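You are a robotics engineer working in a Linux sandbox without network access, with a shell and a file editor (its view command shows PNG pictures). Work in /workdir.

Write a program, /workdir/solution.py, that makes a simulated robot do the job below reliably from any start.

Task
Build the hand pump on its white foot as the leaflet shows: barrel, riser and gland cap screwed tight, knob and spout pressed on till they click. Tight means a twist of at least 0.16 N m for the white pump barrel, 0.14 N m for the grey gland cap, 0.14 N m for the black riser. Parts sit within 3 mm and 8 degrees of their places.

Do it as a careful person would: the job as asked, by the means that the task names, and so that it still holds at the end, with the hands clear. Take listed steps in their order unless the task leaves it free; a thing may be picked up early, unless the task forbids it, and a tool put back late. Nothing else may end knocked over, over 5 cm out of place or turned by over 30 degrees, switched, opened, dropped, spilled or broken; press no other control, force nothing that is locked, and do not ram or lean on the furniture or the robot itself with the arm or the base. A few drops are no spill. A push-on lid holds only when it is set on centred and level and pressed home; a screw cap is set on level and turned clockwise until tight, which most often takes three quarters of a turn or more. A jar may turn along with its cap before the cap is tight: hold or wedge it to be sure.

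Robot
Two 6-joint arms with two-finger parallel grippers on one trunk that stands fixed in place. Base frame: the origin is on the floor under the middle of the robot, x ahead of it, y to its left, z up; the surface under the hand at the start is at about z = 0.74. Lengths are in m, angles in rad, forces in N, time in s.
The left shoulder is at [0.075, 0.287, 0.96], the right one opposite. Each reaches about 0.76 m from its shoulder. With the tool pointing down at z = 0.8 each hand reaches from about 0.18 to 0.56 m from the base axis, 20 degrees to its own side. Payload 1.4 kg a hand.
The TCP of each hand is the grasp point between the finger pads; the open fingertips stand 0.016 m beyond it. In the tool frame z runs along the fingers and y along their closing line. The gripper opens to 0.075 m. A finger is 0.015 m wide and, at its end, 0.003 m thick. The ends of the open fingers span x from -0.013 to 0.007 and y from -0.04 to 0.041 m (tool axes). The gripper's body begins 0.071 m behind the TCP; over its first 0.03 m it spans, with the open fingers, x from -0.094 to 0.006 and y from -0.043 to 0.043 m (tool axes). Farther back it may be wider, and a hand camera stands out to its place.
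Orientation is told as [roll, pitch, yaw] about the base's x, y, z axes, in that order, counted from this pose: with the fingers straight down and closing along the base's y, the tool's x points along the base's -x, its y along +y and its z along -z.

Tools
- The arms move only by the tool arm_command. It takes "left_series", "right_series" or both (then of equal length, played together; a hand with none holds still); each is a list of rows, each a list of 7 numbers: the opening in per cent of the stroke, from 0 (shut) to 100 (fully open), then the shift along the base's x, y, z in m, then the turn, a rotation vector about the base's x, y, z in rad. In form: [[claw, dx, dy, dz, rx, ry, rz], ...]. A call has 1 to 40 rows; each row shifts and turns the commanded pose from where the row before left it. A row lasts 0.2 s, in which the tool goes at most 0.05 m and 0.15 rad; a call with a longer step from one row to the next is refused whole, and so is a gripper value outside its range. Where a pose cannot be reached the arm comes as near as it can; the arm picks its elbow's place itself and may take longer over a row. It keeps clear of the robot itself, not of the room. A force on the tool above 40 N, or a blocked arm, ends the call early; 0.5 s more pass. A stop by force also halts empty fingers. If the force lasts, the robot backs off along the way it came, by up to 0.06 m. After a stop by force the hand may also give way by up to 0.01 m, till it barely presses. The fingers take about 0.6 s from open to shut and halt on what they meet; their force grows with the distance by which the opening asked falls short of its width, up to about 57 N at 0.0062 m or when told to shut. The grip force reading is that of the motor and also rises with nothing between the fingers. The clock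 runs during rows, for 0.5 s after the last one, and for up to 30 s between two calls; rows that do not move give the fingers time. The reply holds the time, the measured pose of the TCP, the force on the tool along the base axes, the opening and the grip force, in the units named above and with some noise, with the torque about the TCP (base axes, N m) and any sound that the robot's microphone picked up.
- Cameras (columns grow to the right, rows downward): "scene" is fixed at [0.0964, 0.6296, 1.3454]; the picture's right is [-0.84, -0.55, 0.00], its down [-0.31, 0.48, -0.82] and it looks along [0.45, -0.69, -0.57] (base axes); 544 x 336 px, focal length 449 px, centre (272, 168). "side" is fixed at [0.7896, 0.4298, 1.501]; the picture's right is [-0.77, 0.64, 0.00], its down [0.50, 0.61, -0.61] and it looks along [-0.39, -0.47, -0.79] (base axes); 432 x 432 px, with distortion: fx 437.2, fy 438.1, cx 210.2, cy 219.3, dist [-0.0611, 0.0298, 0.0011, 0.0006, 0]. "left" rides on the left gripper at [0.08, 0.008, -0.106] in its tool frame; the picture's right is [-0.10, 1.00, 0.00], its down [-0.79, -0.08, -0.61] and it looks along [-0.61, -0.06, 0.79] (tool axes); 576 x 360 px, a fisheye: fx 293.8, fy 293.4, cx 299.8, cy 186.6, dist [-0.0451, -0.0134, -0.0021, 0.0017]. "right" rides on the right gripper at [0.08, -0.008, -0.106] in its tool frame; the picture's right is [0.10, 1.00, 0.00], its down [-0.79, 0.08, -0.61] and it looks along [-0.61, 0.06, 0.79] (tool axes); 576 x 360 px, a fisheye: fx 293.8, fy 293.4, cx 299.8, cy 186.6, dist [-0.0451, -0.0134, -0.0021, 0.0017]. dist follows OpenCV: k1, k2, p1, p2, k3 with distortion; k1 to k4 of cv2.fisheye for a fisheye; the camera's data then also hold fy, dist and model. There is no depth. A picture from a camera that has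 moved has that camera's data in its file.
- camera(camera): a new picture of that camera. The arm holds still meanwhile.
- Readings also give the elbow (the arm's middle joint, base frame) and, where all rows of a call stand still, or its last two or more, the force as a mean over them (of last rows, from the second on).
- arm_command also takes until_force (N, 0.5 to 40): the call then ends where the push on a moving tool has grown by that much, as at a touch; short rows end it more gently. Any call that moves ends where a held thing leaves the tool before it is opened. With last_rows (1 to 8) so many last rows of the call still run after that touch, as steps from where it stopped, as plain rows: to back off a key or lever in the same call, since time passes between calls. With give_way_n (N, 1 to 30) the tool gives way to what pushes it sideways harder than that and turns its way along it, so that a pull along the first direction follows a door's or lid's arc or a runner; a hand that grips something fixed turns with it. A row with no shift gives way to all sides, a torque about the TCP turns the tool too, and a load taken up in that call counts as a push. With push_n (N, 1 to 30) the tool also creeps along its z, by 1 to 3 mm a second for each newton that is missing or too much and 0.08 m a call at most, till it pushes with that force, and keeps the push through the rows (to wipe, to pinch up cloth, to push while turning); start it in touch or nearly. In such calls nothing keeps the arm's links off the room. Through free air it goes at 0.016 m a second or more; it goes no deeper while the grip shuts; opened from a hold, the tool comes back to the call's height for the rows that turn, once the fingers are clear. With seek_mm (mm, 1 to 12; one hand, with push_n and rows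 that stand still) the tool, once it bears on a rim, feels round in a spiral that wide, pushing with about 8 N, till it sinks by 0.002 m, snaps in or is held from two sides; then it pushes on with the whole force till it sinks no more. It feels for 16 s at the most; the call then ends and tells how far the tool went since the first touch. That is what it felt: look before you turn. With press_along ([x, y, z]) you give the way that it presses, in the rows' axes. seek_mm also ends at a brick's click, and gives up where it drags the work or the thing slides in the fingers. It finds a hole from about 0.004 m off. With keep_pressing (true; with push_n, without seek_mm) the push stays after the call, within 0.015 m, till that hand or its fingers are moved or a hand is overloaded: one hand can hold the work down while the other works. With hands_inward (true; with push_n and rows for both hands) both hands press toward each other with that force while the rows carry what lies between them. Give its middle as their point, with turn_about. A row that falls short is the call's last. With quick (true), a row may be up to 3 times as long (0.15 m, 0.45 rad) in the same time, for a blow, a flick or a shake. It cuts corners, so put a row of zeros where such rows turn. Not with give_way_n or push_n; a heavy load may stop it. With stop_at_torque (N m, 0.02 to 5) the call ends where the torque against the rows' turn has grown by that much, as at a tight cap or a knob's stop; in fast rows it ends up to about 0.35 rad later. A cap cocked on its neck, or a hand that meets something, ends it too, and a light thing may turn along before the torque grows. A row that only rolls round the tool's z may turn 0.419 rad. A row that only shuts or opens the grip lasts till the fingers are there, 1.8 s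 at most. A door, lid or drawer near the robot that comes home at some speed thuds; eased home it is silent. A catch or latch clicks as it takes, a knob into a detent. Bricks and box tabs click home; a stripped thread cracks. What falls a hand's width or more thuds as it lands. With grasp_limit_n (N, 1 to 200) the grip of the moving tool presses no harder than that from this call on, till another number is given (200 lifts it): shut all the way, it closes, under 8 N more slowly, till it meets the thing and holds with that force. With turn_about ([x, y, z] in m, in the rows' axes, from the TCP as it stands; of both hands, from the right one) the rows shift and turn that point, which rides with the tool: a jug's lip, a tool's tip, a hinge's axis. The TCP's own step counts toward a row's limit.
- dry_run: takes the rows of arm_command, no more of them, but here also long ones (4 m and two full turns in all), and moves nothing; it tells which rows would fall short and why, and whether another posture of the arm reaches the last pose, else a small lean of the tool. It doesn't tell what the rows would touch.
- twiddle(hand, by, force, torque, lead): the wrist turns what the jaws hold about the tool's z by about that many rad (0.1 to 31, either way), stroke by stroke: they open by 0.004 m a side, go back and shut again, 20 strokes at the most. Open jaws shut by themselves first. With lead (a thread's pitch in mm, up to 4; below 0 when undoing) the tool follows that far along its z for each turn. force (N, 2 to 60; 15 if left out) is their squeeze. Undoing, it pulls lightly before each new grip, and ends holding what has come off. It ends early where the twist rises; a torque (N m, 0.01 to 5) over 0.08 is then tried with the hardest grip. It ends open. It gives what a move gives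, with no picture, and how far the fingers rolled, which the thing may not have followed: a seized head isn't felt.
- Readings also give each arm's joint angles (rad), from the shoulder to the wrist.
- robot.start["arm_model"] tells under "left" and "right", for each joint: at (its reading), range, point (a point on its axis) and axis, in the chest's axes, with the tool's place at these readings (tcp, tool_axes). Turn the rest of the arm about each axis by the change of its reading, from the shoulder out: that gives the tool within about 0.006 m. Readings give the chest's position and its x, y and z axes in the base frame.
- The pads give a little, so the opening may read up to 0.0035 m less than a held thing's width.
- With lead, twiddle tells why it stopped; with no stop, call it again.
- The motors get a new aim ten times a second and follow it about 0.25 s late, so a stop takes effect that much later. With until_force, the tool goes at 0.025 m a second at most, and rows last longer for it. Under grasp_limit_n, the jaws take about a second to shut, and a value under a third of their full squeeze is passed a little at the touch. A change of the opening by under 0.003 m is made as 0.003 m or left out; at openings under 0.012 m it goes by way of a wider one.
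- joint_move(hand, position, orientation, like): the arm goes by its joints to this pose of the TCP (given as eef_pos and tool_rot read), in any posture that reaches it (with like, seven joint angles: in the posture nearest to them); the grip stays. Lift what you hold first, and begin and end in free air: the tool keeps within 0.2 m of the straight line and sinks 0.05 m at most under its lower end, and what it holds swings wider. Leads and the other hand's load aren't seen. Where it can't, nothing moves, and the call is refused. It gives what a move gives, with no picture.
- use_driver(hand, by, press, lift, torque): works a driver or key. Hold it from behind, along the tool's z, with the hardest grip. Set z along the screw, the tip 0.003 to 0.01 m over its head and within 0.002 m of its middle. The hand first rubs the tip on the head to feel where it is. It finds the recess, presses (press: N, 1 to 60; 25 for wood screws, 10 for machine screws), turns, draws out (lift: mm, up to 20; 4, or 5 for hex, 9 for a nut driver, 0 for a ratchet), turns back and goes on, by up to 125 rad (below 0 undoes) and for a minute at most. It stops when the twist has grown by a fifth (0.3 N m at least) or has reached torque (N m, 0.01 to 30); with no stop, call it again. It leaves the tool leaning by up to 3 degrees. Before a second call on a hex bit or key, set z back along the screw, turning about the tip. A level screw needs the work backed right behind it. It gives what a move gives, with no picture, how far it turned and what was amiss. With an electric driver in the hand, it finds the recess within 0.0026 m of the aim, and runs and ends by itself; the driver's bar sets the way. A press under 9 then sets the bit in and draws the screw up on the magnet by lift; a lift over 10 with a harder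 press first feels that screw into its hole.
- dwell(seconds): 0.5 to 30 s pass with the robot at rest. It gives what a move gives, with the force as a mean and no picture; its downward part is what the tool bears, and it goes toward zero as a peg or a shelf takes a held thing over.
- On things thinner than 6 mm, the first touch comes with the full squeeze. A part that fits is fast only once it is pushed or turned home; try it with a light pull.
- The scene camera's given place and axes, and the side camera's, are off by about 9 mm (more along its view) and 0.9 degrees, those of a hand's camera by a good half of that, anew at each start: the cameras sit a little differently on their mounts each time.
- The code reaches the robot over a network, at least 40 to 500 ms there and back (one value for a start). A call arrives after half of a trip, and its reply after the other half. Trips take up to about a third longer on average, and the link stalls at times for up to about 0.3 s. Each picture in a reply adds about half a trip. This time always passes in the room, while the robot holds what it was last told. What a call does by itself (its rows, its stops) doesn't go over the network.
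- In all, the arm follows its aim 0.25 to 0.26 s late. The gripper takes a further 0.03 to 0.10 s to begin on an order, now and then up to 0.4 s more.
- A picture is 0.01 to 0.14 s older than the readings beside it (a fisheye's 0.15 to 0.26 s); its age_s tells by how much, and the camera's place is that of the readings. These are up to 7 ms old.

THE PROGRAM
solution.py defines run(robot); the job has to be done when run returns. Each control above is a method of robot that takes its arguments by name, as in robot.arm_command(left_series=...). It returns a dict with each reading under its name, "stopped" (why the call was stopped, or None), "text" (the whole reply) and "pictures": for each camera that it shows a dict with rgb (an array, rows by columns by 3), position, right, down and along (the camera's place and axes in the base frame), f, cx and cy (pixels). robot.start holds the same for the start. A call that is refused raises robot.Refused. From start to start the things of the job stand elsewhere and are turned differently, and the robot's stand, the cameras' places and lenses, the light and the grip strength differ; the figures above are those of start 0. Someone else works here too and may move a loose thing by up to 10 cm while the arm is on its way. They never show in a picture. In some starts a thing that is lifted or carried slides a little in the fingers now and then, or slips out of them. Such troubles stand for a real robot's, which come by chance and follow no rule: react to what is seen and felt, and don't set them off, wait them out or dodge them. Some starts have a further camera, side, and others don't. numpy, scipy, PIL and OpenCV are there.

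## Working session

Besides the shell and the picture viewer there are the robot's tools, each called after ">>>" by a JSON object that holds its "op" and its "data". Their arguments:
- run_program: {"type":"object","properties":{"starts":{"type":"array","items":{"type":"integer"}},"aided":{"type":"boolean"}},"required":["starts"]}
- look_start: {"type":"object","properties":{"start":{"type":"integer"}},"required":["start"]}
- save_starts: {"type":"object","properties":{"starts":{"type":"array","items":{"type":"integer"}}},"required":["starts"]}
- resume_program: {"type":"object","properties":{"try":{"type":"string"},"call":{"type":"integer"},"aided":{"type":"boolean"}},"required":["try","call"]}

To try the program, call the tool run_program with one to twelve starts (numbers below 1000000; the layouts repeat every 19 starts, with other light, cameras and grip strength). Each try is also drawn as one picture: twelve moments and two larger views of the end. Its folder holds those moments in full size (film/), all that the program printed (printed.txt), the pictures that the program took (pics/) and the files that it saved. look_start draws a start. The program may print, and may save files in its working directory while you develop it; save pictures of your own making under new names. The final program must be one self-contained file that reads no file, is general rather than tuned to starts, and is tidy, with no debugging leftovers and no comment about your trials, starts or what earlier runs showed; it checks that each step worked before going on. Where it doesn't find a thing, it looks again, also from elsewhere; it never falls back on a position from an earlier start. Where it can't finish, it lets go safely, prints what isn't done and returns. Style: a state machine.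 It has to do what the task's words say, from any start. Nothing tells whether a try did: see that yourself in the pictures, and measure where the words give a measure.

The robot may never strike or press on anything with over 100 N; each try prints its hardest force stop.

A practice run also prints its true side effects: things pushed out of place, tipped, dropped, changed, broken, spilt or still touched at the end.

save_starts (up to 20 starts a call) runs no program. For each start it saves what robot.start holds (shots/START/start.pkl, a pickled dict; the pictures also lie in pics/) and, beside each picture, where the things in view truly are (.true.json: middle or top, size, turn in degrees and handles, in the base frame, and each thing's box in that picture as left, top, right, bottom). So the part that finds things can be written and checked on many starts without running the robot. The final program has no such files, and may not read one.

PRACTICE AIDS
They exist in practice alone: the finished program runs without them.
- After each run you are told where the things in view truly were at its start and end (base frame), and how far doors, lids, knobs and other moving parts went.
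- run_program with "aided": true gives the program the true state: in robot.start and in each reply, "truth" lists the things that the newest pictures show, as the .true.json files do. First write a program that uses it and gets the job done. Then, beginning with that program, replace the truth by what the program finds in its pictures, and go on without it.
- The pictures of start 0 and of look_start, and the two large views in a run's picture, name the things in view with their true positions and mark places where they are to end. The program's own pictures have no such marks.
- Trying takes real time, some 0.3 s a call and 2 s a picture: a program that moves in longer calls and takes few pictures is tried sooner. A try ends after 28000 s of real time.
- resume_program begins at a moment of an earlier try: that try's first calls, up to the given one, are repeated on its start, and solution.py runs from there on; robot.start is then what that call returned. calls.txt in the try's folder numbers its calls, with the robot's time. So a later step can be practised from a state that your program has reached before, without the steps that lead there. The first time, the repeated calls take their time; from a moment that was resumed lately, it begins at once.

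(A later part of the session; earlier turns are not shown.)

```bash
cd /workdir && cat src/30_vision.py src/40_arm.py src/45_motion.py
```

```text
# ---------------------------------------------------------------------------- pictures

def sample(image, pixels, method=cv2.INTER_LINEAR):
    return cv2.remap(image, pixels[..., 0].astype(np.float32), pixels[..., 1].astype(np.float32),
                     method, borderMode=cv2.BORDER_REPLICATE)


class View:
    """A picture with its lens, the pose of its camera, and its colour gradients. Blockers are
    bodies that were in the way only at that moment."""

    def __init__(self, picture):
        self.rgb = np.asarray(picture["rgb"], np.uint8)
        self.focal = np.array([picture["f"], picture.get("fy", picture["f"])])
        self.centre = np.array([picture["cx"], picture["cy"]])
        self.fisheye = picture.get("model") == "fisheye"
        self.lens = list(picture.get("dist", [0] * 5))
        u, _, v = np.linalg.svd(np.array([picture[k] for k in ("right", "down", "along")]).T)
        self.pose = frame(u @ v, picture["position"])
        image = self.rgb.astype(np.float32)
        image *= 110 / max(np.percentile(image[:150].mean(axis=2), 60), 30)
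        grey = image.mean(axis=2, keepdims=True)
        image = cv2.GaussianBlur(grey + 1.5 * (image - grey), (0, 0), 0.6)
        self.slope_x = cv2.Sobel(image, -1, 1, 0, scale=1 / 8)
        self.slope_y = cv2.Sobel(image, -1, 0, 1, scale=1 / 8)
        rows, cols = np.indices(image.shape[:2])
        self.usable = np.pad(np.ones(np.subtract(rows.shape, 6), bool), 3)
        if self.fisheye:
            self.usable &= np.hypot(cols - self.centre[0], rows - self.centre[1]) < 0.97 * self.focal[0]
        self.doubt = np.diag(np.repeat([MM, 0.25 * DEG], 3) ** 2)
        self.blockers, self.classes, self.sighted = [], {}, False
        self.strokes = None

    @property
    def eye(self):
        return self.pose[:3, 3]

    def doubt_at(self, point):
        """The covariance that the doubt about the camera's pose gives to a thing at this point."""
        lever = np.eye(6)
        lever[:3, 3:] = np.cross(point - self.eye, np.eye(3))
        return lever @ self.doubt @ lever.T

    def project(self, points):
        local = (points - self.eye) @ self.pose[:3, :3]
        off_axis = np.hypot(local[..., 0], local[..., 1]) + 1e-12
        k = self.lens
        if self.fisheye:
            angle = np.minimum(np.arctan2(off_axis, local[..., 2]), 1.4)
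            a2 = angle * angle
            radius = angle * (1 + a2 * (k[0] + a2 * (k[1] + a2 * (k[2] + a2 * k[3]))))
        else:
            radius = np.minimum(off_axis / np.maximum(local[..., 2], 1e-6), 1.2)
            radius = radius * (1 + radius ** 2 * (k[0] + radius ** 2 * k[1]))
        return local[..., :2] * (radius / off_axis)[..., None] * self.focal + self.centre

    def index(self, pixels):
        """The row and column at which to look up these pixels."""
        height, width = self.usable.shape
        return (np.clip(pixels[..., 1] + 0.5, 0, height - 1).astype(int),
                np.clip(pixels[..., 0] + 0.5, 0, width - 1).astype(int))

    def shows(self, points, blockers=()):
        """Which points lie in the picture with none of the blockers in front."""
        shown = self.usable[self.index(self.project(points))]
        for body in [*blockers, *self.blockers]:
            if shown.any():
                shown[shown] = ~body.hides(points[shown], self.eye, 0.5 * MM)
        return shown

    def silhouette(self, bodies, grow):
        """The pixels that the bodies cover, and those up to so many pixels away."""
        mask = np.zeros(self.usable.shape, np.uint8)
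        for body in bodies:
            for lump in body.shape.lumps:
                placed = apply(body.pose, lump)
                placed = placed[unit(placed - self.eye) @ self.pose[:3, 2] > 0.2]
                if len(placed):
                    cv2.fillConvexPoly(mask, cv2.convexHull(np.rint(self.project(placed)).astype(np.int32)), 1)
        return cv2.dilate(mask, np.ones((2 * grow + 1,) * 2, np.uint8)) > 0

    def outline(self, body, blockers=(), pixels_apart=3.0):
        """The edges of a body that show in this picture, in the body's frame."""
        eye = apply(inverse(body.pose), self.eye)
        points, tangents = body.shape.edges(eye, pixels_apart * norm(eye - body.shape.middle) / self.focal[0])
        placed = apply(body.pose, points)
        shown = self.shows(placed, blockers)
        shown[shown] = ~body.hides(placed[shown], self.eye, -0.3 * MM)
        return points[shown], tangents[shown]

    def normals(self, points, tangents):
        pixels = self.project(points)
        along = unit(1e4 * (self.project(points + 1e-4 * tangents) - pixels))
        return pixels, along[..., ::-1] * [1, -1]

    def find_edges(self, pixels, normals, reach):
        """Along each normal: the offsets at which the picture has an edge, and how clear each is."""
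        offsets = np.arange(-reach - 0.5, reach + 0.6, 0.5)
        grid = pixels[:, None] + offsets[:, None] * normals[:, None]
        gx, gy = (sample(slope, grid, cv2.INTER_CUBIC) for slope in (self.slope_x, self.slope_y))
        nx, ny = normals[:, None, None, 0], normals[:, None, None, 1]
        across, along = norm(gx * nx + gy * ny), norm(gx * ny - gy * nx)
        a, b, c = across[:, :-2], across[:, 1:-1], across[:, 2:]
        peak = (b > a) & (b >= c)
        offsets = offsets[1:-1] + 0.25 * peak * (a - c) / np.minimum(a - 2 * b + c, -1e-6)
        clear = (peak * np.maximum(b - 1.5 * along[:, 1:-1], 0)) ** 2
        return offsets, clear / (clear + 36) * (0.3 + 0.7 * b / (across.max(axis=1, keepdims=True) + 1e-6))

    def edge_strength(self, pixels, normals):
        """A quick, blurred measure of whether the picture has such edges, for wide searches."""
        if self.strokes is None:
            layers = []
            for nx, ny, _ in circle(8, 0, np.pi):
                clear = np.maximum(norm(self.slope_x * nx + self.slope_y * ny)
                                   - 1.5 * norm(self.slope_x * ny - self.slope_y * nx), 0)
                layers.append(cv2.GaussianBlur((clear / (clear + 8)).astype(np.float32), (0, 0), 1.3))
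            self.strokes = np.array(layers, np.float16) * self.usable
        layer = np.floor(np.arctan2(normals[..., 1], normals[..., 0]) / np.pi * 8).astype(int) % 8
        return self.strokes[(layer, *self.index(pixels))].astype(np.float32)


@dataclass
class Fit:
    """A fitted pose. Support is the share of the outline that the pictures bear out, count the
    length of that outline in samples, and information the weight that they give to each nudge."""
    pose: np.ndarray
    support: float = 0.0
    count: int = 0
    information: np.ndarray = None


def spread(shift, turn, axes=np.eye(3)):
    """The information matrix of a pose that may be off by so much along and about the axes."""
    matrix = np.zeros((6, 6))
    matrix[:3, :3] = axes / np.square(shift) @ axes.T
    matrix[3:, 3:] = axes / np.square(turn) @ axes.T
    return matrix


def fit_pose(shape, views, pose, prior, reaches=(5, 3, 2, 2), blockers=(), expected=None, pivot=None):
    """Moves a shape till its outline lies on the edges in the views.

    The prior tells how firmly it is held to the expected pose, for turns about the pivot; the
    reaches tell how many pixels to search in each round."""
    expected = pose if expected is None else expected
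    lever = frame(place=shape.middle if pivot is None else apply(inverse(expected), pivot))
    result = Fit(pose)
    for reach in reaches:
        found = []
        for view in views:
            points, tangents = view.outline(Body(shape, pose), blockers)
            if len(points):
                pixels, normals = view.normals(apply(pose, points), tangents @ pose[:3, :3].T)
                found.append((view, points, pixels, normals, *view.find_edges(pixels, normals, reach)))
        if sum(len(item[1]) for item in found) < 8:
            return Fit(pose)
        for _ in range(3):
            rows, misses, weights = [], [], []
            for view, points, pixels, normals, offsets, clarity in found:
                placed = apply(pose, points)
                seen = view.project(placed + 1e-5 * np.eye(4, 3)[:, None])
                slope = 1e5 * np.sum((seen[:3] - seen[3]) * normals, axis=2).T
                miss = offsets - np.sum((seen[3] - pixels) * normals, axis=1)[:, None]
                belief = clarity * np.exp(-0.5 * (2.5 * miss / reach) ** 2)
                total = belief.sum(axis=1)
                rows.append(np.hstack([slope, np.cross(placed - (pose @ lever)[:3, 3], slope)]))
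                misses.append(np.sum(belief * miss, axis=1) / (total + 1e-9))
                weights.append(total / (total + 0.15))
            rows, misses, weights = (np.concatenate(x) for x in (rows, misses, weights))
            weighted = rows.T * weights / (reach / 2) ** 2
            step = np.linalg.solve(weighted @ rows + prior,
                                   weighted @ misses - prior @ difference(pose @ lever, expected @ lever))
            pose = nudged(pose @ lever, step) @ inverse(lever)
        result = Fit(pose, weights.mean(), len(weights), weighted @ rows)
    return result


def outline_scores(shape, views, pose, others, blockers=()):
    """How well the outline at the pose would match the views if moved to each of the other poses."""
    total, count = np.zeros(len(others)), 0
    for view in views:
        points, tangents = view.outline(Body(shape, pose), blockers, pixels_apart=4.0)
        if len(points):
            _, normals = view.normals(apply(pose, points), tangents @ pose[:3, :3].T)
            total += view.edge_strength(view.project(apply(others, points)), normals).sum(axis=1)
            count += len(points)
    return total / max(count, 1)
# ---------------------------------------------------------------------------- the arms' build

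JOINT_LOW = np.array([-2.583, -1.536, 0.035, -1.536, 0.035, -2.059])
JOINT_HIGH = np.array([3.019, 2.059, 3.054, 1.536, 3.107, 2.059])
UPPER_ARM, FOREARM, WRIST_LINK = 0.264, np.hypot(0.245, 0.06), 0.074
FOREARM_CRANK = np.arctan2(0.06, 0.245)
WRIST_TO_TCP = np.array([0.044, 0.0, 0.1663])
WRIST_TO_TOOL = rot_y(np.pi / 2)
STIFFNESS = np.array([80, 80, 80, 10, 10, 10])


def arm_base(hand):
    return np.array([0.06, 0.3 * SIDE[hand], 0.96])


def arm_chain(hand, q):
    """For joint angles q: the tool's pose, and a point and the axis of each joint."""
    side = SIDE[hand]
    swing = rot_z(-side * q[..., 0])
    out, across = swing[..., 0], swing[..., 1]
    pitches = q[..., 1], q[..., 1] + q[..., 2] - FOREARM_CRANK, q[..., 1] + q[..., 2] + q[..., 3]
    points = [arm_base(hand) + 0 * out, arm_base(hand) + 0.02 * out]
    for length, pitch in zip((UPPER_ARM, FOREARM, WRIST_LINK), pitches):
        points.append(points[-1] + length * (np.sin(pitch)[..., None] * out + np.cos(pitch)[..., None] * UP))
    wrist = swing @ rot_y(pitches[2] - np.pi / 2) @ rot_z(side * (q[..., 4] - np.pi / 2))
    turn = wrist @ rot_x(-side * q[..., 5]) @ WRIST_TO_TOOL
    axes = [0 * out - side * UP, across, across, across, side * wrist[..., 2], -side * wrist[..., 0]]
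    return (frame(turn, points[-1] + turn @ WRIST_TO_TCP),
            np.stack(points + points[-1:], axis=-2), np.stack(axes, axis=-2))


def solve_joints(hand, tool):
    """The joint angles for tool poses, and how far they stay from the joints' limits and from a
    stretched elbow; that margin is below zero where a pose is out of reach."""
    side = SIDE[hand]
    wrist = tool[..., :3, 3] - tool[..., :3, :3] @ WRIST_TO_TCP - arm_base(hand)
    swing = np.arctan2(wrist[..., 1], wrist[..., 0])
    turn = rot_z(-swing) @ tool[..., :3, :3] @ WRIST_TO_TOOL.T
    yaw = np.arcsin(np.clip(turn[..., 1, 0], -1, 1))
    pitch = np.pi + wrap(np.arctan2(-turn[..., 2, 0], turn[..., 0, 0]) - np.pi / 2)
    roll = np.arctan2(-turn[..., 1, 2], turn[..., 1, 1])
    out = np.hypot(wrist[..., 0], wrist[..., 1]) - 0.02 - WRIST_LINK * np.sin(pitch)
    high = wrist[..., 2] - WRIST_LINK * np.cos(pitch)
    cosine = (out ** 2 + high ** 2 - UPPER_ARM ** 2 - FOREARM ** 2) / (2 * UPPER_ARM * FOREARM)
    bend = np.arccos(np.clip(cosine, -1, 1))
    lean = np.arctan2(out, high) - np.arctan2(FOREARM * np.sin(bend), UPPER_ARM + FOREARM * np.cos(bend))
    q = np.stack([-side * swing, lean, bend + FOREARM_CRANK, pitch - lean - bend - FOREARM_CRANK,
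                  np.pi / 2 + side * yaw, -side * roll], axis=-1)
    margin = np.minimum(q - JOINT_LOW, JOINT_HIGH - q).min(axis=-1)
    return q, np.minimum(margin, 1.5 * (0.985 - cosine))


def jacobian(hand, q):
    tool, points, axes = arm_chain(hand, q)
    return np.hstack([np.cross(axes, tool[:3, 3] - points), axes]).T


def gravity_torques(hand, q):
    tool, points, axes = arm_chain(hand, q)
    masses = ((1.5, (points[..., 1, :] + points[..., 2, :]) / 2, 2),
              (1.0, (points[..., 2, :] + points[..., 3, :]) / 2, 3),
              (0.45, points[..., 3, :], 3), (0.4, points[..., 4, :], 4),
              (0.7, tool[..., :3, :] @ [-0.044, 0, -0.1, 1], 6))
    torques = np.zeros(np.shape(q))
    for mass, centre, bearers in masses:
        moments = np.cross(centre[..., None, :] - points, -9.81 * mass * UP)
        torques[..., :bearers] += np.sum(moments * axes, axis=-1)[..., :bearers]
    return torques


def trunk_room(hand, q):
    """How far the gripper stays from the robot's own stand and from the post of its arm."""
    x, y, z = np.moveaxis(gripper_points(arm_chain(hand, q)[0], 0.075)[..., ::3, :], -1, 0)
    stand = np.maximum(x - 0.176, z - 0.864)
    post = np.maximum(np.hypot(x - 0.05, abs(y) - 0.3) - 0.072, z - 1.0)
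    return np.minimum(stand, post).min(axis=-1)
class ArmModel:
    """Where the tool truly is for given readings, learned from sights of the foot.

    Its values come in sixes: the pose of the arm's base, the joints' zeros, their give under
    gravity, their backlash, and the seat of the gripper."""
    USUAL = np.concatenate([np.zeros(6), [0, -0.015, 0, 0.03, 0, 0], [0, 0.0015, 0.0015, 0.012, 0.012, 0],
                            [0.001, 0, -0.001, -0.001, 0, 0], np.zeros(6)])
    SPREAD = np.concatenate([[0.03, 0.03, 0.004, 0.003, 0.003, 0.08], [0.005, 0.03, 0.03, 0.04, 0.04, 0.06],
                             [1e-5, 0.001, 0.001, 0.008, 0.008, 1e-5], np.full(6, 0.0025),
                             np.full(3, 0.0015), np.full(3, 0.008)])
    SCATTER = np.diag(np.repeat([0.6 * MM, 0.2 * DEG], 3) ** 2)

    def __init__(self, hand):
        self.hand = hand
        self.values, self.doubt = self.USUAL.copy(), np.diag(self.SPREAD ** 2)
        self.mount = frame()
        self.sights = []

    def terms(self, q, trailing, values):
        offsets = (values[..., 6:12] + values[..., 12:18] * gravity_torques(self.hand, q)
                   + values[..., 18:24] * trailing)
        return twist(values[..., :6]), offsets, twist(values[..., 24:])

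    def tool(self, q, trailing=0.0, values=None):
        base, offsets, seat = self.terms(q, trailing, self.values if values is None else values)
        return base @ arm_chain(self.hand, q + offsets)[0] @ seat

    def joints(self, tool, trailing=0.0):
        """The readings at which the tool is truly at these poses, and their margins."""
        base, _, seat = self.terms(np.zeros(6), 0.0, self.values)
        q, margin = solve_joints(self.hand, inverse(base) @ tool @ inverse(seat))
        if q.size < 3000:
            q = q - self.terms(q - self.values[6:12], trailing, self.values)[1]
        else:
            q = q - self.values[6:12] - self.values[12:18] * [0, 6.5, 5.2, 0.4, 0, 0]
        bend = q[..., 2] - FOREARM_CRANK
        limits = np.minimum(q - JOINT_LOW, JOINT_HIGH - q).min(axis=-1)
        return q, np.minimum(np.minimum(limits, 1.5 * (0.985 - np.cos(np.maximum(bend, 0)))), margin + 0.04)

    def camera(self, q, trailing):
        """The camera's poses, and how they change with each value."""
        poses = self.tool(q, trailing, self.values + 1e-5 * np.eye(31, 30, -1)[:, None]) @ self.mount
        return poses[0], 1e5 * difference(poses[1:], poses[0]).transpose(1, 2, 0)

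    def expect(self, q, trailing):
        """The camera's pose at these readings and its covariance."""
        poses, slopes = self.camera(q[None], trailing[None])
        return poses[0], slopes[0] @ self.doubt @ slopes[0].T + self.SCATTER

    def learn(self, q, trailing, camera, covariance):
        self.sights.append((q, trailing, camera, np.linalg.inv(covariance + self.SCATTER)))
        q, trailing, seen, weights = (np.array(x) for x in zip(*self.sights))
        for first_round in (True, False, False):
            poses, slopes = self.camera(q, trailing)
            miss = difference(seen, poses)
            trust = 1 / (1 + np.einsum("ni,nij,nj->n", miss, weights, miss) / 20)
            if first_round:
                trust[-1] = 1
            weighted = slopes.transpose(0, 2, 1) @ weights * trust[:, None, None]
            self.doubt = np.linalg.inv((weighted @ slopes).sum(axis=0) + np.diag(self.SPREAD ** -2))
            self.values += self.doubt @ (np.einsum("nij,nj->i", weighted, miss)
                                         - (self.values - self.USUAL) / self.SPREAD ** 2)


class Lag:
    """Friction makes each joint trail its aim, the more so under load. This Kalman filter learns by
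    how much. Its values: each joint's friction, how that grows under gravity, the offset of the
    commanded pose, the weight and the two moments that make the hand sag, and the weight it holds."""
    USUAL = np.array([7.5, 8, 10.5, 13.5, 12, 13, 0, 1.7, 1.3, 6, 4, 0, 0, 0, 0, 0, 0, 0, 300, 0, 0, 0]) / 1000
    SPREAD = np.array([2, 2, 2, 2, 2, 2, 0, 0.4, 0.3, 2, 1, 0, 1, 1, 1, 3, 3, 3, 400, 30, 30, 0]) / 1000
    SCATTER = np.diag(np.array([0.0013, 0.003, 0.004, 0.004, 0.0025, 0.0025]) ** 2)
    DRIFT = np.diag(np.concatenate([np.zeros(12), np.repeat([0.1 * MM, 0.0004], 3), np.zeros(4)]) ** 2)

    def __init__(self, hand):
        self.hand, self.values, self.doubt = hand, self.USUAL.copy(), np.diag(self.SPREAD ** 2)

    def terms(self, q, ways):
        slopes, axes = jacobian(self.hand, q), arm_chain(self.hand, q)[0][:3, :3]
        offsets = np.linalg.solve(slopes.T @ slopes + 1e-4 * np.eye(6), slopes.T)
        weights = np.array([[*UP, 0, 0, 0], [0, 0, 0, *np.cross(axes[:, 0], UP)], [0, 0, 0, *np.cross(axes[:, 2], UP)],
                            [*UP, 0, 0, 0]])
        return np.hstack([np.diag(ways), np.diag(ways * abs(gravity_torques(self.hand, q))),
                          offsets[:, :3], offsets[:, 3:] @ axes, (weights @ slopes / STIFFNESS).T])

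    def load(self, weight):
        """Sets the weight in the hand, as far as it is known."""
        self.doubt[-1] = self.doubt[:, -1] = 0
        self.values[-1], self.doubt[-1, -1] = weight, weight ** 2

    def lead(self, q, ways):
        """How far the aim has to be ahead for the joints to move in these ways at q."""
        return self.terms(q, ways) @ self.values

    def learn(self, q, ways, lead):
        self.doubt = self.doubt + self.DRIFT
        terms = self.terms(q, ways)
        miss, expected = lead - terms @ self.values, terms @ self.doubt @ terms.T + self.SCATTER
        surprise = max(1.0, miss @ np.linalg.solve(expected, miss) / 15)
        gain = self.doubt @ terms.T @ np.linalg.inv(expected + (surprise ** 2 - 1) * self.SCATTER)
        self.values = self.values + gain @ miss
        self.doubt = self.doubt - gain @ terms @ self.doubt


class Arm:
    """One arm with its gripper and camera. Its joints are springs, so it presses by aiming past."""
    STROKE = 0.075
    RUN_UP = np.array([0.009, 0.014, 0.016, 0.02, 0.02, 0.02])
    GRAIN = np.repeat([0.1 * MM, 0.01 * DEG], 3)  # the robot rounds its rows to this

    def __init__(self, robot, hand):
        self.robot, self.hand, self.model, self.lag = robot, hand, ArmModel(hand), Lag(hand)
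        self.ways = np.ones(6)
        self.opening, self.clicked = self.STROKE, False
        self.read(robot.start)
        self.aim, self.command = self.q, self.reading

    def read(self, reply):
        self.reply = reply
        roll, pitch, yaw = reply[f"{self.hand}_tool_rot"]
        self.reading = frame(rot_z(yaw) @ rot_y(pitch) @ rot_x(roll) @ TOOL_DOWN, reply[f"{self.hand}_eef_pos"])
        self.q = solve_joints(self.hand, self.reading)[0]
        self.width = reply[f"{self.hand}_gripper_width"]
        self.clicked |= any(sound in reply["text"].partition("heard")[2] for sound in ("snap", "click"))

    @property
    def trailing(self):
        return np.tanh((self.q - self.aim) / 0.003)

    @property
    def tool(self):
        return self.model.tool(self.q, self.trailing)

    def bodies(self):
        return gripper_bodies(self.tool, self.width)

    def parking(self):
        """The joint angles at which the arm waits, high up and off to its side."""
        return self.model.joints(tilted_tool((0.32, 0.37 * SIDE[self.hand], 1.03), 0, 12 * DEG))[0]

    def detours(self, q):
        """These joint angles, and others near them with the hand swung up, raised or drawn back."""
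        tool, swing = self.model.tool(q), np.outer([0.1, 0.22, 0.35, 0.5, 0.7], [0, -1, 0, 0.7, 0, 0])
        moved, margins = self.model.joints(shifted(tool, np.array([0.06 * UP, 0.14 * UP, -0.06 * tool[:3, 2]])))
        return [q, *np.clip(q + swing, JOINT_LOW + 0.05, JOINT_HIGH - 0.05), *moved[margins > 0.05]]

    def links(self, q):
        """Points along the wrist and the forearm."""
        points = arm_chain(self.hand, q)[1]
        shares = np.array([[0, 0, 1], [0, 1, 0], [0.25, 0.75, 0], [0.5, 0.5, 0], [0.75, 0.25, 0], [1, 0, 0]])
        return apply(twist(self.model.values[:6]), shares @ points[..., 2:5, :])

    def send(self, aims=(), opening=None, hold=2, **options):
        """Plays one row to each of the aims, or more where they lie far apart, then rows that
        stand still. Returns whether all of them ran."""
        if opening is not None:
            self.opening = min(opening, self.STROKE)
        path = [self.aim]
        for aim in aims:
            count = int(abs(aim - path[-1]).max() / 0.14) + 1
            while True:
                piece = np.linspace(path[-1], aim, count + 1)
                poses = arm_chain(self.hand, piece)[0]
                steps = difference(poses[1:], poses[:-1])
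                if norm(steps[:, :3]).max() < 0.04 and norm(steps[:, 3:]).max() < 0.13:
                    break
                count += 1
            path += list(piece[1:])
        rows = []
        for pose in arm_chain(self.hand, np.array(path[1:] + path[-1:] * hold))[0]:
            step = np.rint(difference(pose, self.command) / self.GRAIN) * self.GRAIN
            self.command = nudged(self.command, step)
            rows.append([100 * self.opening / self.STROKE, *step.tolist()])
        for first in range(0, len(rows), 40):
            self.read(self.robot.arm_command(**{f"{self.hand}_series": rows[first:first + 40]}, **options))
            if self.reply["stopped"] or "out of reach" in self.reply["text"]:
                self.anchor()
                return False
        self.aim = path[-1]
        return True

    def anchor(self):
        """Makes the pose that the arm has the commanded one, as a stop leaves that in doubt."""
        self.aim, self.command = self.q, self.reading
        position, orientation, like = (list(self.reply[f"{self.hand}_{name}"]) for name in ("eef_pos", "tool_rot", "joint angles"))
        self.read(self.robot.joint_move(hand=self.hand, position=position, orientation=orientation, like=like))

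    def follow(self, path, wrench=None, free=True, **options):
        """Takes the joints along a path, aiming ahead by their lag and by what it takes to bear on
        the work with a wrench: a force and a torque about the TCP. A joint turns round only for a
        move that counts. Moves through free air teach the lag."""
        aims, furthest = [], self.q
        for q in path:
            self.ways = np.where((q - furthest) * self.ways < -0.002, -self.ways, self.ways)
            furthest = np.where((q - furthest) * self.ways > 0, q, furthest)
            push = 0 if wrench is None else wrench @ jacobian(self.hand, q) / STIFFNESS
            aims.append(np.clip(q + push + self.lag.lead(q, self.ways), JOINT_LOW + 0.004, JOINT_HIGH - 0.004))
        done = self.send(aims, **options)
        if done and free and wrench is None:
            self.lag.learn(self.q, self.ways, self.aim - self.q)
        return done

    def run(self, path, **options):
        """A quick move through these joint angles, eased at its end."""
        last = path[-1] - (path[-2] if len(path) > 1 else self.q)
        ease = min(1.0, 0.1 / (abs(last).max() + 1e-9))
        return self.follow([*path[:-1], *(path[-1] - last * ease * share for share in (0.8, 0.35, 0.1, 0))], **options)

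    def glide(self, tools, **options):
        """A slow move with a row to each of the true tool poses."""
        path, margins = self.model.joints(np.array(tools), -self.ways)
        if margins.min() < min(0.025, self.model.joints(self.tool)[1] - 0.01):
            raise Trouble("the arm doesn't reach there")
        return self.follow(path, **options)

    def straight(self, tool, start=None, step=4 * MM, **options):
        """A slow, straight move. Returns by how much the TCP misses its end."""
        start = self.tool if start is None else start
        way = difference(tool, start)
        count = int(max(norm(way[:3]), 0.1 * norm(way[3:])) / step) + 1
        self.glide(nudged(start, way * np.linspace(0, 1, count + 1)[1:, None]), **options)
        return norm(self.tool[:3, 3] - tool[:3, 3])

    def settle(self, tool, onward, point=(0, 0, 0), tolerance=0.8 * MM, tries=4):
        """Brings a point of the tool to its place with a short run-up of all joints, again and again
        while friction leaves it off to a side. Returns the pose that it took to get there."""
        point, goal = np.array(point), tool
        for attempt in range(tries):
            end, back = self.model.joints(np.array([goal, shifted(goal, -16 * MM * onward)]), -self.ways)[0]
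            way = np.copysign(np.maximum(abs(end - back), self.RUN_UP), end - back)
            onset = np.copysign(0.0025, way)
            self.follow([end - way] * 3 + [end - share * (way - onset) for share in (1, 0.66, 0.33, 0)])
            miss = apply(self.tool, point) - apply(tool, point)
            if norm(miss - onward * (miss @ onward)) < tolerance * (1 + 0.25 * attempt) or attempt == tries - 1:
                return goal
            goal = shifted(goal, -0.4 * miss)

    def push(self, tools, point, force, **options):
        """Goes through these poses while it bears down on a point with a force."""
        down = -force * UP
        wrench = np.concatenate([down, np.cross(point - tools[-1][:3, 3], down)])
        return self.glide(tools, wrench=wrench, **options)

    def twist_about(self, point):
        """The torque that the work puts on the hand about the vertical through a point."""
        force, torque = (np.array(self.reply[f"{self.hand}_{name}"]) for name in ("force", "torque"))
        return (torque + np.cross(self.tool[:3, 3] - point, force))[2]

    def grip(self, force):
        self.send(opening=0.0, grasp_limit_n=force)

    def open(self, width):
        self.send(opening=width)

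    def picture(self):
        return View(self.robot.camera(camera=self.hand)["pictures"][self.hand])

    def find_mount(self):
        """Learns how the camera sits, from the outline of the open fingers in a few pictures."""
        views = [self.picture() for _ in range(2)]
        given = inverse(self.reading) @ views[0].pose
        for view in views:
            view.pose = given
        fits = [fit_pose(FingerOutline(self.width), views, frame(place=given[:3, 2] * depth), spread(5 * MM, 0.3 * DEG),
                         (20, 14, 8, 5, 3, 2, 2), expected=frame(), pivot=given[:3, 3]) for depth in (-8 * MM, 0, 8 * MM)]
        best = max(fits, key=lambda fit: fit.support)
        self.model.mount = inverse(best.pose) @ given
        return best.support

    def correction(self, view):
        """What takes the places in a view, just taken, to those that the arm has to go to."""
        return self.tool @ self.model.mount @ inverse(view.pose)

    def view(self):
        """A picture placed by the arm's model, with the gripper masked out."""
        view = self.picture()
        view.pose, view.doubt = self.model.expect(self.q, self.trailing)
        view.usable &= ~view.silhouette(self.bodies()[:2 * len(FINGER)], 2)
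        view.usable[298:, 88:512] = False
        return view
```

```bash
cd /workdir && cat src/50_foot.py src/55_colours.py src/60_finding.py
```

```text
# ---------------------------------------------------------------------------- finding the foot

def ramp(value, low, high):
    return np.clip((value - low) / (high - low), 0, 1)


def log_colours(view):
    return np.log(cv2.GaussianBlur(view.rgb.astype(np.float32), (0, 0), 0.7) + 4)


def guess_foot(view):
    """Rough poses of the foot: where the picture, laid out flat, has a white oval on a wooden board."""
    cell = 4 * MM
    x, y = np.meshgrid(np.arange(0.1, 0.95, cell), np.arange(-0.6, 0.6, cell), indexing="ij")
    pixels = view.project(np.stack([x, y, 0 * x + TABLE_Z + 22 * MM], axis=-1))
    seen = (view.usable[view.index(pixels)] & (norm(np.stack([x, y], -1) - view.eye[:2]) < 0.5)).astype(np.float32)
    red, green, blue = np.moveaxis(log_colours(view)[view.index(pixels)], -1, 0)
    light = green - np.percentile(green[seen > 0], 30)
    wood = ramp(red - blue, 0.2, 0.38) * ramp(light, -0.3, 0)
    white = ramp(light, 0.15, 0.4) * (1 - wood)
    u, v = np.mgrid[-34:35, -34:35] * cell
    found = []
    for yaw in np.arange(-90, 90, 10) * DEG:
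        across, along = u * np.cos(yaw) + v * np.sin(yaw), v * np.cos(yaw) - u * np.sin(yaw)
        oval = np.hypot(across, along - np.clip(along, -48 * MM, 48 * MM))
        rim = np.maximum(abs(across) - 55 * MM, abs(along) - 100 * MM)
        score = np.ones_like(seen)
        for area, feature in ((oval < 27 * MM, white), ((oval > 36 * MM) & (rim < -2 * MM), wood),
                              ((rim > 8 * MM) & (rim < 24 * MM), 1 - np.maximum(wood, white))):
            kernel = (area / area.sum()).astype(np.float32)
            score *= (cv2.filter2D((feature * seen).astype(np.float32), -1, kernel)
                      / np.maximum(cv2.filter2D(seen, -1, kernel), 0.8))
        best = np.unravel_index(score.argmax(), score.shape)
        found.append((score[best], yaw, x[best], y[best]))
    score, yaw, x, y = max(found)
    return [frame(rot_z(yaw + flip), (x, y, TABLE_Z)) for flip in (0, np.pi)] if score > 0.25 else []


def hose_blueness(view, foot):
    pixels = view.project(apply(foot, line((34 * MM, 40 * MM, 28 * MM), (52 * MM, 40 * MM, 28 * MM), 6)))
    window = pixels[:, None] + np.mgrid[-3:4, -3:4].reshape(2, -1).T
    red, _, blue = np.moveaxis(log_colours(view)[view.index(window)], -1, 0)
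    return ramp((blue - red).max(axis=1), 0.3, 0.8).mean()


def search_foot(view):
    """The foot's pose by this picture alone, or None where it doesn't show well."""
    fits = [fit_pose(FOOT, [view], pose, spread(0.03, 5 * DEG), (10, 8, 6, 4, 3, 2, 2)) for pose in guess_foot(view)]
    if fits:
        merits = [fit.support + 0.1 * hose_blueness(view, fit.pose) for fit in fits]
        best = fits[int(np.argmax(merits))]
        if best.support > 0.6 and best.count > 100 and abs(merits[0] - merits[1]) > 0.03:
            return best.pose
    return None


def sight_foot(arm, view, foot, blockers):
    """Teaches the arm's model from the foot in a picture, and places the picture by it.
    Returns whether the foot was seen well enough."""
    if view.shows(apply(foot, circle(12) * [0.04, 0.08, 0] + FOOT.middle)).sum() < 3 or norm(foot[:3, 3] - view.eye) > 0.55:
        return False
    doubt = np.sqrt(np.trace(view.doubt_at(foot[:3, 3])[:3, :3])) / norm(foot[:3, 3] - view.eye) * view.focal[0]
    start = foot
    if not arm.model.sights:
        start = search_foot(view)
        if start is None:
            return False
    elif doubt > 3:
        turns = np.arange(-1, 1.01, 1 / min(doubt, 16)) * min(2.2 * doubt, 40) / view.focal[0]
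        rolls = (0, -0.025, 0.025) if doubt > 8 else (0,)
        turns = rot(np.array([(a, b, c) for a in turns for b in turns for c in rolls]) @ view.pose[:3, :3].T)
        others = frame(turns, view.eye - turns @ view.eye) @ foot
        start = others[outline_scores(FOOT, [view], foot, others, blockers).argmax()]
    reaches = (7, 5, 3, 2, 2) if doubt > 3 else (4, 3, 2, 2)
    fit = fit_pose(FOOT, [view], start, np.linalg.inv(9 * view.doubt), reaches, blockers, foot, view.eye)
    if fit.support < 0.55 or fit.count < 50:
        return False
    seen = foot @ inverse(fit.pose) @ view.pose
    noise = 4 * np.linalg.inv(fit.information + spread(0.05, 10 * DEG))
    arm.model.learn(arm.q, arm.trailing, seen, noise)
    camera, covariance = arm.model.expect(arm.q, arm.trailing)
    gain = covariance @ np.linalg.inv(covariance + noise)
    view.pose = nudged(camera, gain @ difference(seen, camera))
    view.doubt = gain @ noise + ArmModel.SCATTER
    return True
# ---------------------------------------------------------------------------- colours and free space

class Palette:
    """Sorts one camera's pixels into colour classes, judged against the white foot and the table."""

    def __init__(self):
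        self.whites, self.tables = [], []

    def learn(self, view, foot, blockers):
        colours = log_colours(view)
        plate = np.vstack([line((x, -25 * MM, 29 * MM), (x, 15 * MM, 29 * MM), 12) for x in (-0.012, 0, 0.012)])
        around = np.vstack([circle(80) * [0.08 + k, 0.125 + k, 0] for k in np.arange(0, 0.08, 0.01)])
        for points, found in ((plate, self.whites), (around, self.tables)):
            placed = apply(foot, points)
            shown = view.shows(placed, blockers)
            if shown.mean() > 0.4:
                red, green, blue = colours[view.index(view.project(placed[shown]))].T
                tints = np.stack([red - green, blue - green], axis=1)[green < np.log(245)]
                if len(tints) > 10:
                    near = norm(tints[:, None] - tints[::3]) < 0.04
                    found.append(tints[near[:, near.sum(axis=0).argmax()]].mean(axis=0))

    def sort(self, view):
        """Gives the view a map for each class, from 0 to 1."""
        table = np.median(self.tables, axis=0)
        white = np.median(self.whites, axis=0) if self.whites else table + [0.13, -0.04]
        gap = max(white[0] - table[0], 0.08)
        red, green, blue = np.moveaxis(log_colours(view) - np.float32([white[0], 0, white[1]]), -1, 0)
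        redder, bluer = red - green + white[0] - table[0], blue - green + white[1] - table[1]
        tinted = (redder < 0.42 * gap) & (redder > -0.16) & (abs(bluer) < 0.11) & view.usable
        weights = tinted / (ndimage.uniform_filter(tinted.astype(np.float32), 5) + 1e-6) < 1.05
        typical = np.median(green[tinted & weights]) if (tinted & weights).sum() > 500 else np.median(green)
        light = green - typical
        bare = tinted & (light > -0.85) & (light < 0.6)
        bare = cv2.morphologyEx(cv2.medianBlur(bare.astype(np.uint8), 3), cv2.MORPH_OPEN, np.ones((4, 4), np.uint8))
        plain = (1 - bare) * ramp(np.hypot(red - green, blue - green), 0.26, 0.16)
        lit = ramp(np.maximum(np.maximum(red, green), blue) - typical, -1.1, -0.7)
        classes = dict(table=bare, green=lit * ramp(green - np.maximum(red + 0.2, blue), 0.1, 0.22),
                       red=lit * ramp(red - np.maximum(green, blue), 0.4, 0.6),
                       blue=lit * ramp(blue - np.maximum(red, green - 0.35), 0.45, 0.6),
                       yellow=lit * ramp(np.minimum(red + 0.2, green) - blue, 0.7, 1.0) * ramp(red - green, 0.3, 0.2),
                       white=plain * (0.6 * ramp(light, -0.7, -0.35) + 0.4 * ramp(light, 0.0, 0.3)),
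                       black=ramp(light, -0.45, -0.8) * (1 - bare),
                       grey=plain * ramp(light, -1.0, -0.6) * ramp(light, 0.75, 0.5), metal=plain * ramp(light, -1.3, -0.7))
        view.classes = {name: (255 * share * view.usable).astype(np.uint8) for name, share in classes.items()}


class Ground:
    """The heights of all that stands about and is no known body, in a grid laid out by the foot.
    Space is free where a camera has seen the bare table through it, except low over the next work
    place to the right, where grey things may pass for table."""
    CELL, LAYER, TOP, NEIGHBOUR = 3 * MM, 6 * MM, 0.24, 0.37
    CORNER, SIZE = np.array([-0.39, -0.57, 0.0]), (240, 350)
    LEVELS = np.array([0, 6, 12, 18, 24, 30, 42, 54, 72, 96, 120, 150, 192]) * MM

    def __init__(self, foot):
        self.corner = foot @ frame(place=self.CORNER)
        self.cells = apply(self.corner, np.moveaxis(np.indices((*self.SIZE, 1))[..., 0], 0, -1) * self.CELL)
        self.free = np.full(self.SIZE, self.TOP)
        self.heights = self.inside = self.field = None

    def index(self, points):
        spots = np.rint(apply(inverse(self.corner), points)[..., :2] / self.CELL).astype(int)
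        return np.clip(spots[..., 0], 0, self.SIZE[0] - 1), np.clip(spots[..., 1], 0, self.SIZE[1] - 1)

    def carve(self, view):
        bare = (cv2.erode(view.classes["table"], np.ones((3, 3), np.uint8)) > 0) & ~view.silhouette(view.blockers, 4)
        for level in self.LEVELS:
            left = (self.free > level) & (norm(self.cells - view.eye) < 0.48)
            self.free[left] = np.where(bare[view.index(view.project(self.cells[left] + UP * level))], level, self.free[left])

    def on_table(self):
        """The cells short of the table's front edge and its left end, and those that lie in the
        open air next to these."""
        table = ndimage.binary_opening(self.free == 0, np.ones((5, 5)))
        rows, cols = np.indices(self.SIZE)
        behind = rows - np.percentile(table.argmax(axis=0)[table.any(axis=0)], 25)
        within = cols[:, ::-1] - np.percentile(table[:, ::-1].argmax(axis=1)[table.any(axis=1)], 25)
        return np.minimum(behind, within) > 7, (behind < 6) | ((within < 4) & (within > -16))

    def update(self, views, bodies):
        """Works out the heights of what these bodies don't explain in the views, and the distance
        to them from each point above the table."""
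        suspect, covered = np.zeros(self.SIZE, bool), np.zeros(self.SIZE, bool)
        for view in views:
            spots = view.index(view.project(self.cells))
            seen = (view.usable & ~view.silhouette(view.blockers, 4))[spots] & (norm(self.cells - view.eye) < 0.48)
            known = view.silhouette(bodies, 4)[spots]
            covered |= seen & known
            suspect |= seen & ~known & (view.classes["table"][spots] == 0)
        inside, air = self.on_table()
        solid = ndimage.binary_opening((self.free > 0) & (suspect | ~covered) & ~air, np.ones((5, 5)))
        self.heights = np.where(solid, ndimage.median_filter(self.free, 3) + MM, 0)
        apart = np.min([norm(self.cells - apply(body.pose, body.shape.middle)) - body.shape.bound for body in bodies], axis=0)
        beyond = -self.CORNER[1] - np.arange(self.SIZE[1]) * self.CELL - self.NEIGHBOUR
        self.heights = np.maximum(self.heights, 40 * MM * ((beyond > 0) & (apart > 15 * MM) & ~air))
        self.inside = inside & ~solid & (beyond < -35 * MM)
        empty = np.arange(0, self.TOP + 2 * self.LAYER, self.LAYER) >= self.heights[..., None]
        self.field = ndimage.distance_transform_edt(empty, (self.CELL, self.CELL, self.LAYER)).astype(np.float32)

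    def distance(self, points):
        layer = np.clip((points[..., 2] - TABLE_Z) / self.LAYER + 0.5, 0, self.field.shape[2] - 1).astype(int)
        return self.field[(*self.index(points), layer)] + np.maximum(points[..., 2] - TABLE_Z - self.TOP, 0)
# ---------------------------------------------------------------------------- finding the parts

@dataclass
class Sighting:
    """Where a part is, how firmly that is known, and how well the pictures bore it out."""
    pose: np.ndarray
    information: np.ndarray
    merit: float = 0.0
    count: int = 0


def resting(shift, turn):
    """The information about a thing that rests on the table, but may be shifted and turned on it."""
    return spread([shift, shift, 0.3 * MM], [0.4 * DEG, 0.4 * DEG, turn])


def colour_share(part, view, pose, blockers):
    """How much of the part's face has its colours in this view."""
    points, normals = apply(pose, part.skin), part.skin_normals @ pose[:3, :3].T
    points = points[np.sum(normals * unit(view.eye - points), axis=1) > 0.4]
    points = points[::len(points) // 60 + 1]
    spots = view.index(view.project(points[view.shows(points, blockers)]))
    return np.max([view.classes[name][spots] for name in part.colours], axis=0).mean() / 255 if len(spots[0]) else 0.0


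def measure(part, views, pose, information, blockers, reaches=(4, 3, 2, 2)):
    """Fits a part in each view by itself, since each camera is a little off, and merges the fits."""
    lever = frame(place=part.shape.middle)
    total, pull, merits, counts = information.copy(), np.zeros(6), [0.0], [0]
    for view in views:
        doubt = view.doubt_at(apply(pose, part.shape.middle))
        prior = np.linalg.inv(np.linalg.inv(information) + doubt)
        fit = fit_pose(part.shape, [view], pose, prior, reaches, blockers)
        if fit.count >= 12:
            merits.append(fit.support * min(1.0, 0.15 + 1.2 * colour_share(part, view, fit.pose, blockers)))
            counts.append(fit.count)
            if fit.support > 0.4:
                softened = np.linalg.inv(2 * np.eye(6) + fit.information @ doubt)
                total += softened @ fit.information
                pull += softened @ (fit.information + prior) @ difference(fit.pose @ lever, pose @ lever)
    pose = nudged(pose @ lever, np.linalg.solve(total, pull)) @ inverse(lever)
    return Sighting(pose, total, np.dot(merits, counts) / max(sum(counts), 1), sum(counts))


def best_views(views, pose, part, blockers, most):
    """The views that show the most of a part at this pose."""
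    points = apply(pose, part.skin[::len(part.skin) // 20])
    worth = np.array([view.shows(points, blockers).mean() ** 2 / norm(points.mean(axis=0) - view.eye) for view in views])
    return [views[i] for i in np.argsort(-worth)[:most] if worth[i] > max(0.35 * worth.max(), 0.3)]


def colour_matches(part, rest, views, hidden, cells, cluttered):
    """Places where a level cut through the resting part meets its colours, with their scores."""
    step = Ground.CELL
    reach = int((part.shape.bound + 20 * MM) / step)
    window = cells[:2 * reach + 1, :2 * reach + 1] - cells[reach, reach]

    def cut(yaw, z):
        inside = (Body(part.shape, frame(rot_z(yaw)) @ rest).distance(window + UP * z) < MM).astype(np.uint8)
        if part.round and inside.any():
            cv2.fillConvexPoly(inside, cv2.convexHull(np.argwhere(inside.T)), 1)
        return inside > 0

    heights = apply(rest, part.skin)[:, 2].min() + np.arange(5, 45, 2) * MM
    height = np.average(heights, weights=np.array([cut(0, z).mean() for z in heights]) ** 10)
    share, seen = np.zeros(cells.shape[:2], np.float32), np.zeros(cells.shape[:2], np.float32)
    for view, mask in zip(views, hidden):
        points = cells * [1, 1, 0] + UP * height
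        spots = view.index(view.project(points))
        weight = (view.usable & ~mask)[spots] * ramp(norm(points - view.eye), 0.6, 0.3)
        share += weight * view.classes[part.colours[0]][spots] / 255
        seen += weight
    share /= seen + 0.1
    on_end = part.round and abs(rest[2, 2]) > 0.99
    yaws = np.arange(0, 360, 360 if on_end else 12) * DEG
    scores = []
    for yaw in yaws:
        inside = cut(yaw, height)
        away = ndimage.distance_transform_edt(~inside) * step
        near, around = (away > 4 * MM) & (away < 11 * MM), (away > 10 * MM) & (away < 20 * MM)
        scores.append(cv2.filter2D(share, -1, inside / inside.sum() - 0.8 * near / near.sum())
                      - 0.6 * cv2.filter2D(cluttered, -1, around / around.sum()))
    best, turns = np.max(scores, axis=0), yaws[np.argmax(scores, axis=0)]
    peaks = np.argwhere((best == ndimage.maximum_filter(best, 9)) & (best > 0.1))
    return sorted(((best[i, j], frame(rot_z(turns[i, j]), cells[i, j] * [1, 1, 0]) @ rest) for i, j in peaks),
                  key=lambda match: -match[0])[:4]


def align(part, views, pose, bodies):
    """Slides and turns a resting part till its outline matches best, and measures it there."""
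    good = best_views(views, pose, part, bodies, 5)
    if not good or min(body.distance(apply(pose, part.skin[::5])).min() for body in bodies) < -10 * MM:
        return Sighting(pose, None)
    middle = apply(pose, part.shape.middle)
    yaws = (0,) if part.round and abs(pose[2, 2]) > 0.99 else np.arange(-16, 17, 4) * DEG
    shifts = np.mgrid[-9:10:1.5, -9:10:1.5, 0:1].reshape(3, -1).T * MM
    others = np.vstack([shifted(turned_about(pose, middle, rot_z(yaw)), shifts) for yaw in yaws])
    pose = others[outline_scores(part.shape, good, pose, others, bodies).argmax()]
    return measure(part, good, pose, resting(2 * MM, 3 * DEG), bodies)


def best_first(sightings):
    return sorted(sightings, key=lambda sighting: -sighting.merit)


def search_part(part, views, ground, bodies, near=None, level=0.0):
    """Sightings of a part that rests on the table, or at a level above it on the foot, which is the
    first of the bodies. The search goes everywhere, or near a point."""
    window = np.s_[:, :]
    if near is not None:
        window = tuple(slice(max(spot - 55, 0), spot + 56) for spot in ground.index(near))
    cells = ground.cells[window]
    cluttered = ((ground.free > 0) & ~ground.on_table()[1])[window]
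    for body in bodies:
        cluttered &= body.distance(cells + UP * 10 * MM) > 5 * MM
    if level:
        cluttered = bodies[0].distance(cells + UP * level) > 25 * MM
    hidden = [view.silhouette((bodies[1:] if level else bodies) + view.blockers, 2) for view in views]
    matches = [match for rest in part.rests
               for match in colour_matches(part, shifted(rest, level * UP), views, hidden, cells, cluttered.astype(np.float32))]
    poses = [pose for score, pose in matches if score > 0.5 * max(score for score, _ in matches)]
    poses += [turned_about(pose, apply(pose, part.shape.middle), rot_z(np.pi)) for pose in poses
              if part.round and abs(pose[2, 2]) < 0.99]
    return best_first(align(part, views, pose, bodies) for pose in poses)


def search_leaning(part, views, level, bodies, pivot, lowest, highest):
    """Sightings of a part that leans away from a level pose about a pivot, at heights in a range."""
    shifts = np.mgrid[-6:7:2, -6:7:2, lowest / MM:highest / MM:2].reshape(3, -1).T * MM
    guesses = []
    for lean, count in ((8, 6), (16, 12), (25, 16)):
        for axis in circle(count):
            pose = turned_about(level, apply(level, pivot), rot(lean * DEG * axis))
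            others = shifted(pose, shifts)
            scores = outline_scores(part.shape, views, others[len(others) // 2], others, bodies)
            guesses.append((scores.max(), others[scores.argmax()]))
    return [measure(part, views, pose, spread(2 * MM, 6 * DEG), bodies, (5, 3, 2, 2))
            for _, pose in sorted(guesses, key=lambda guess: -guess[0])[:4]]
```

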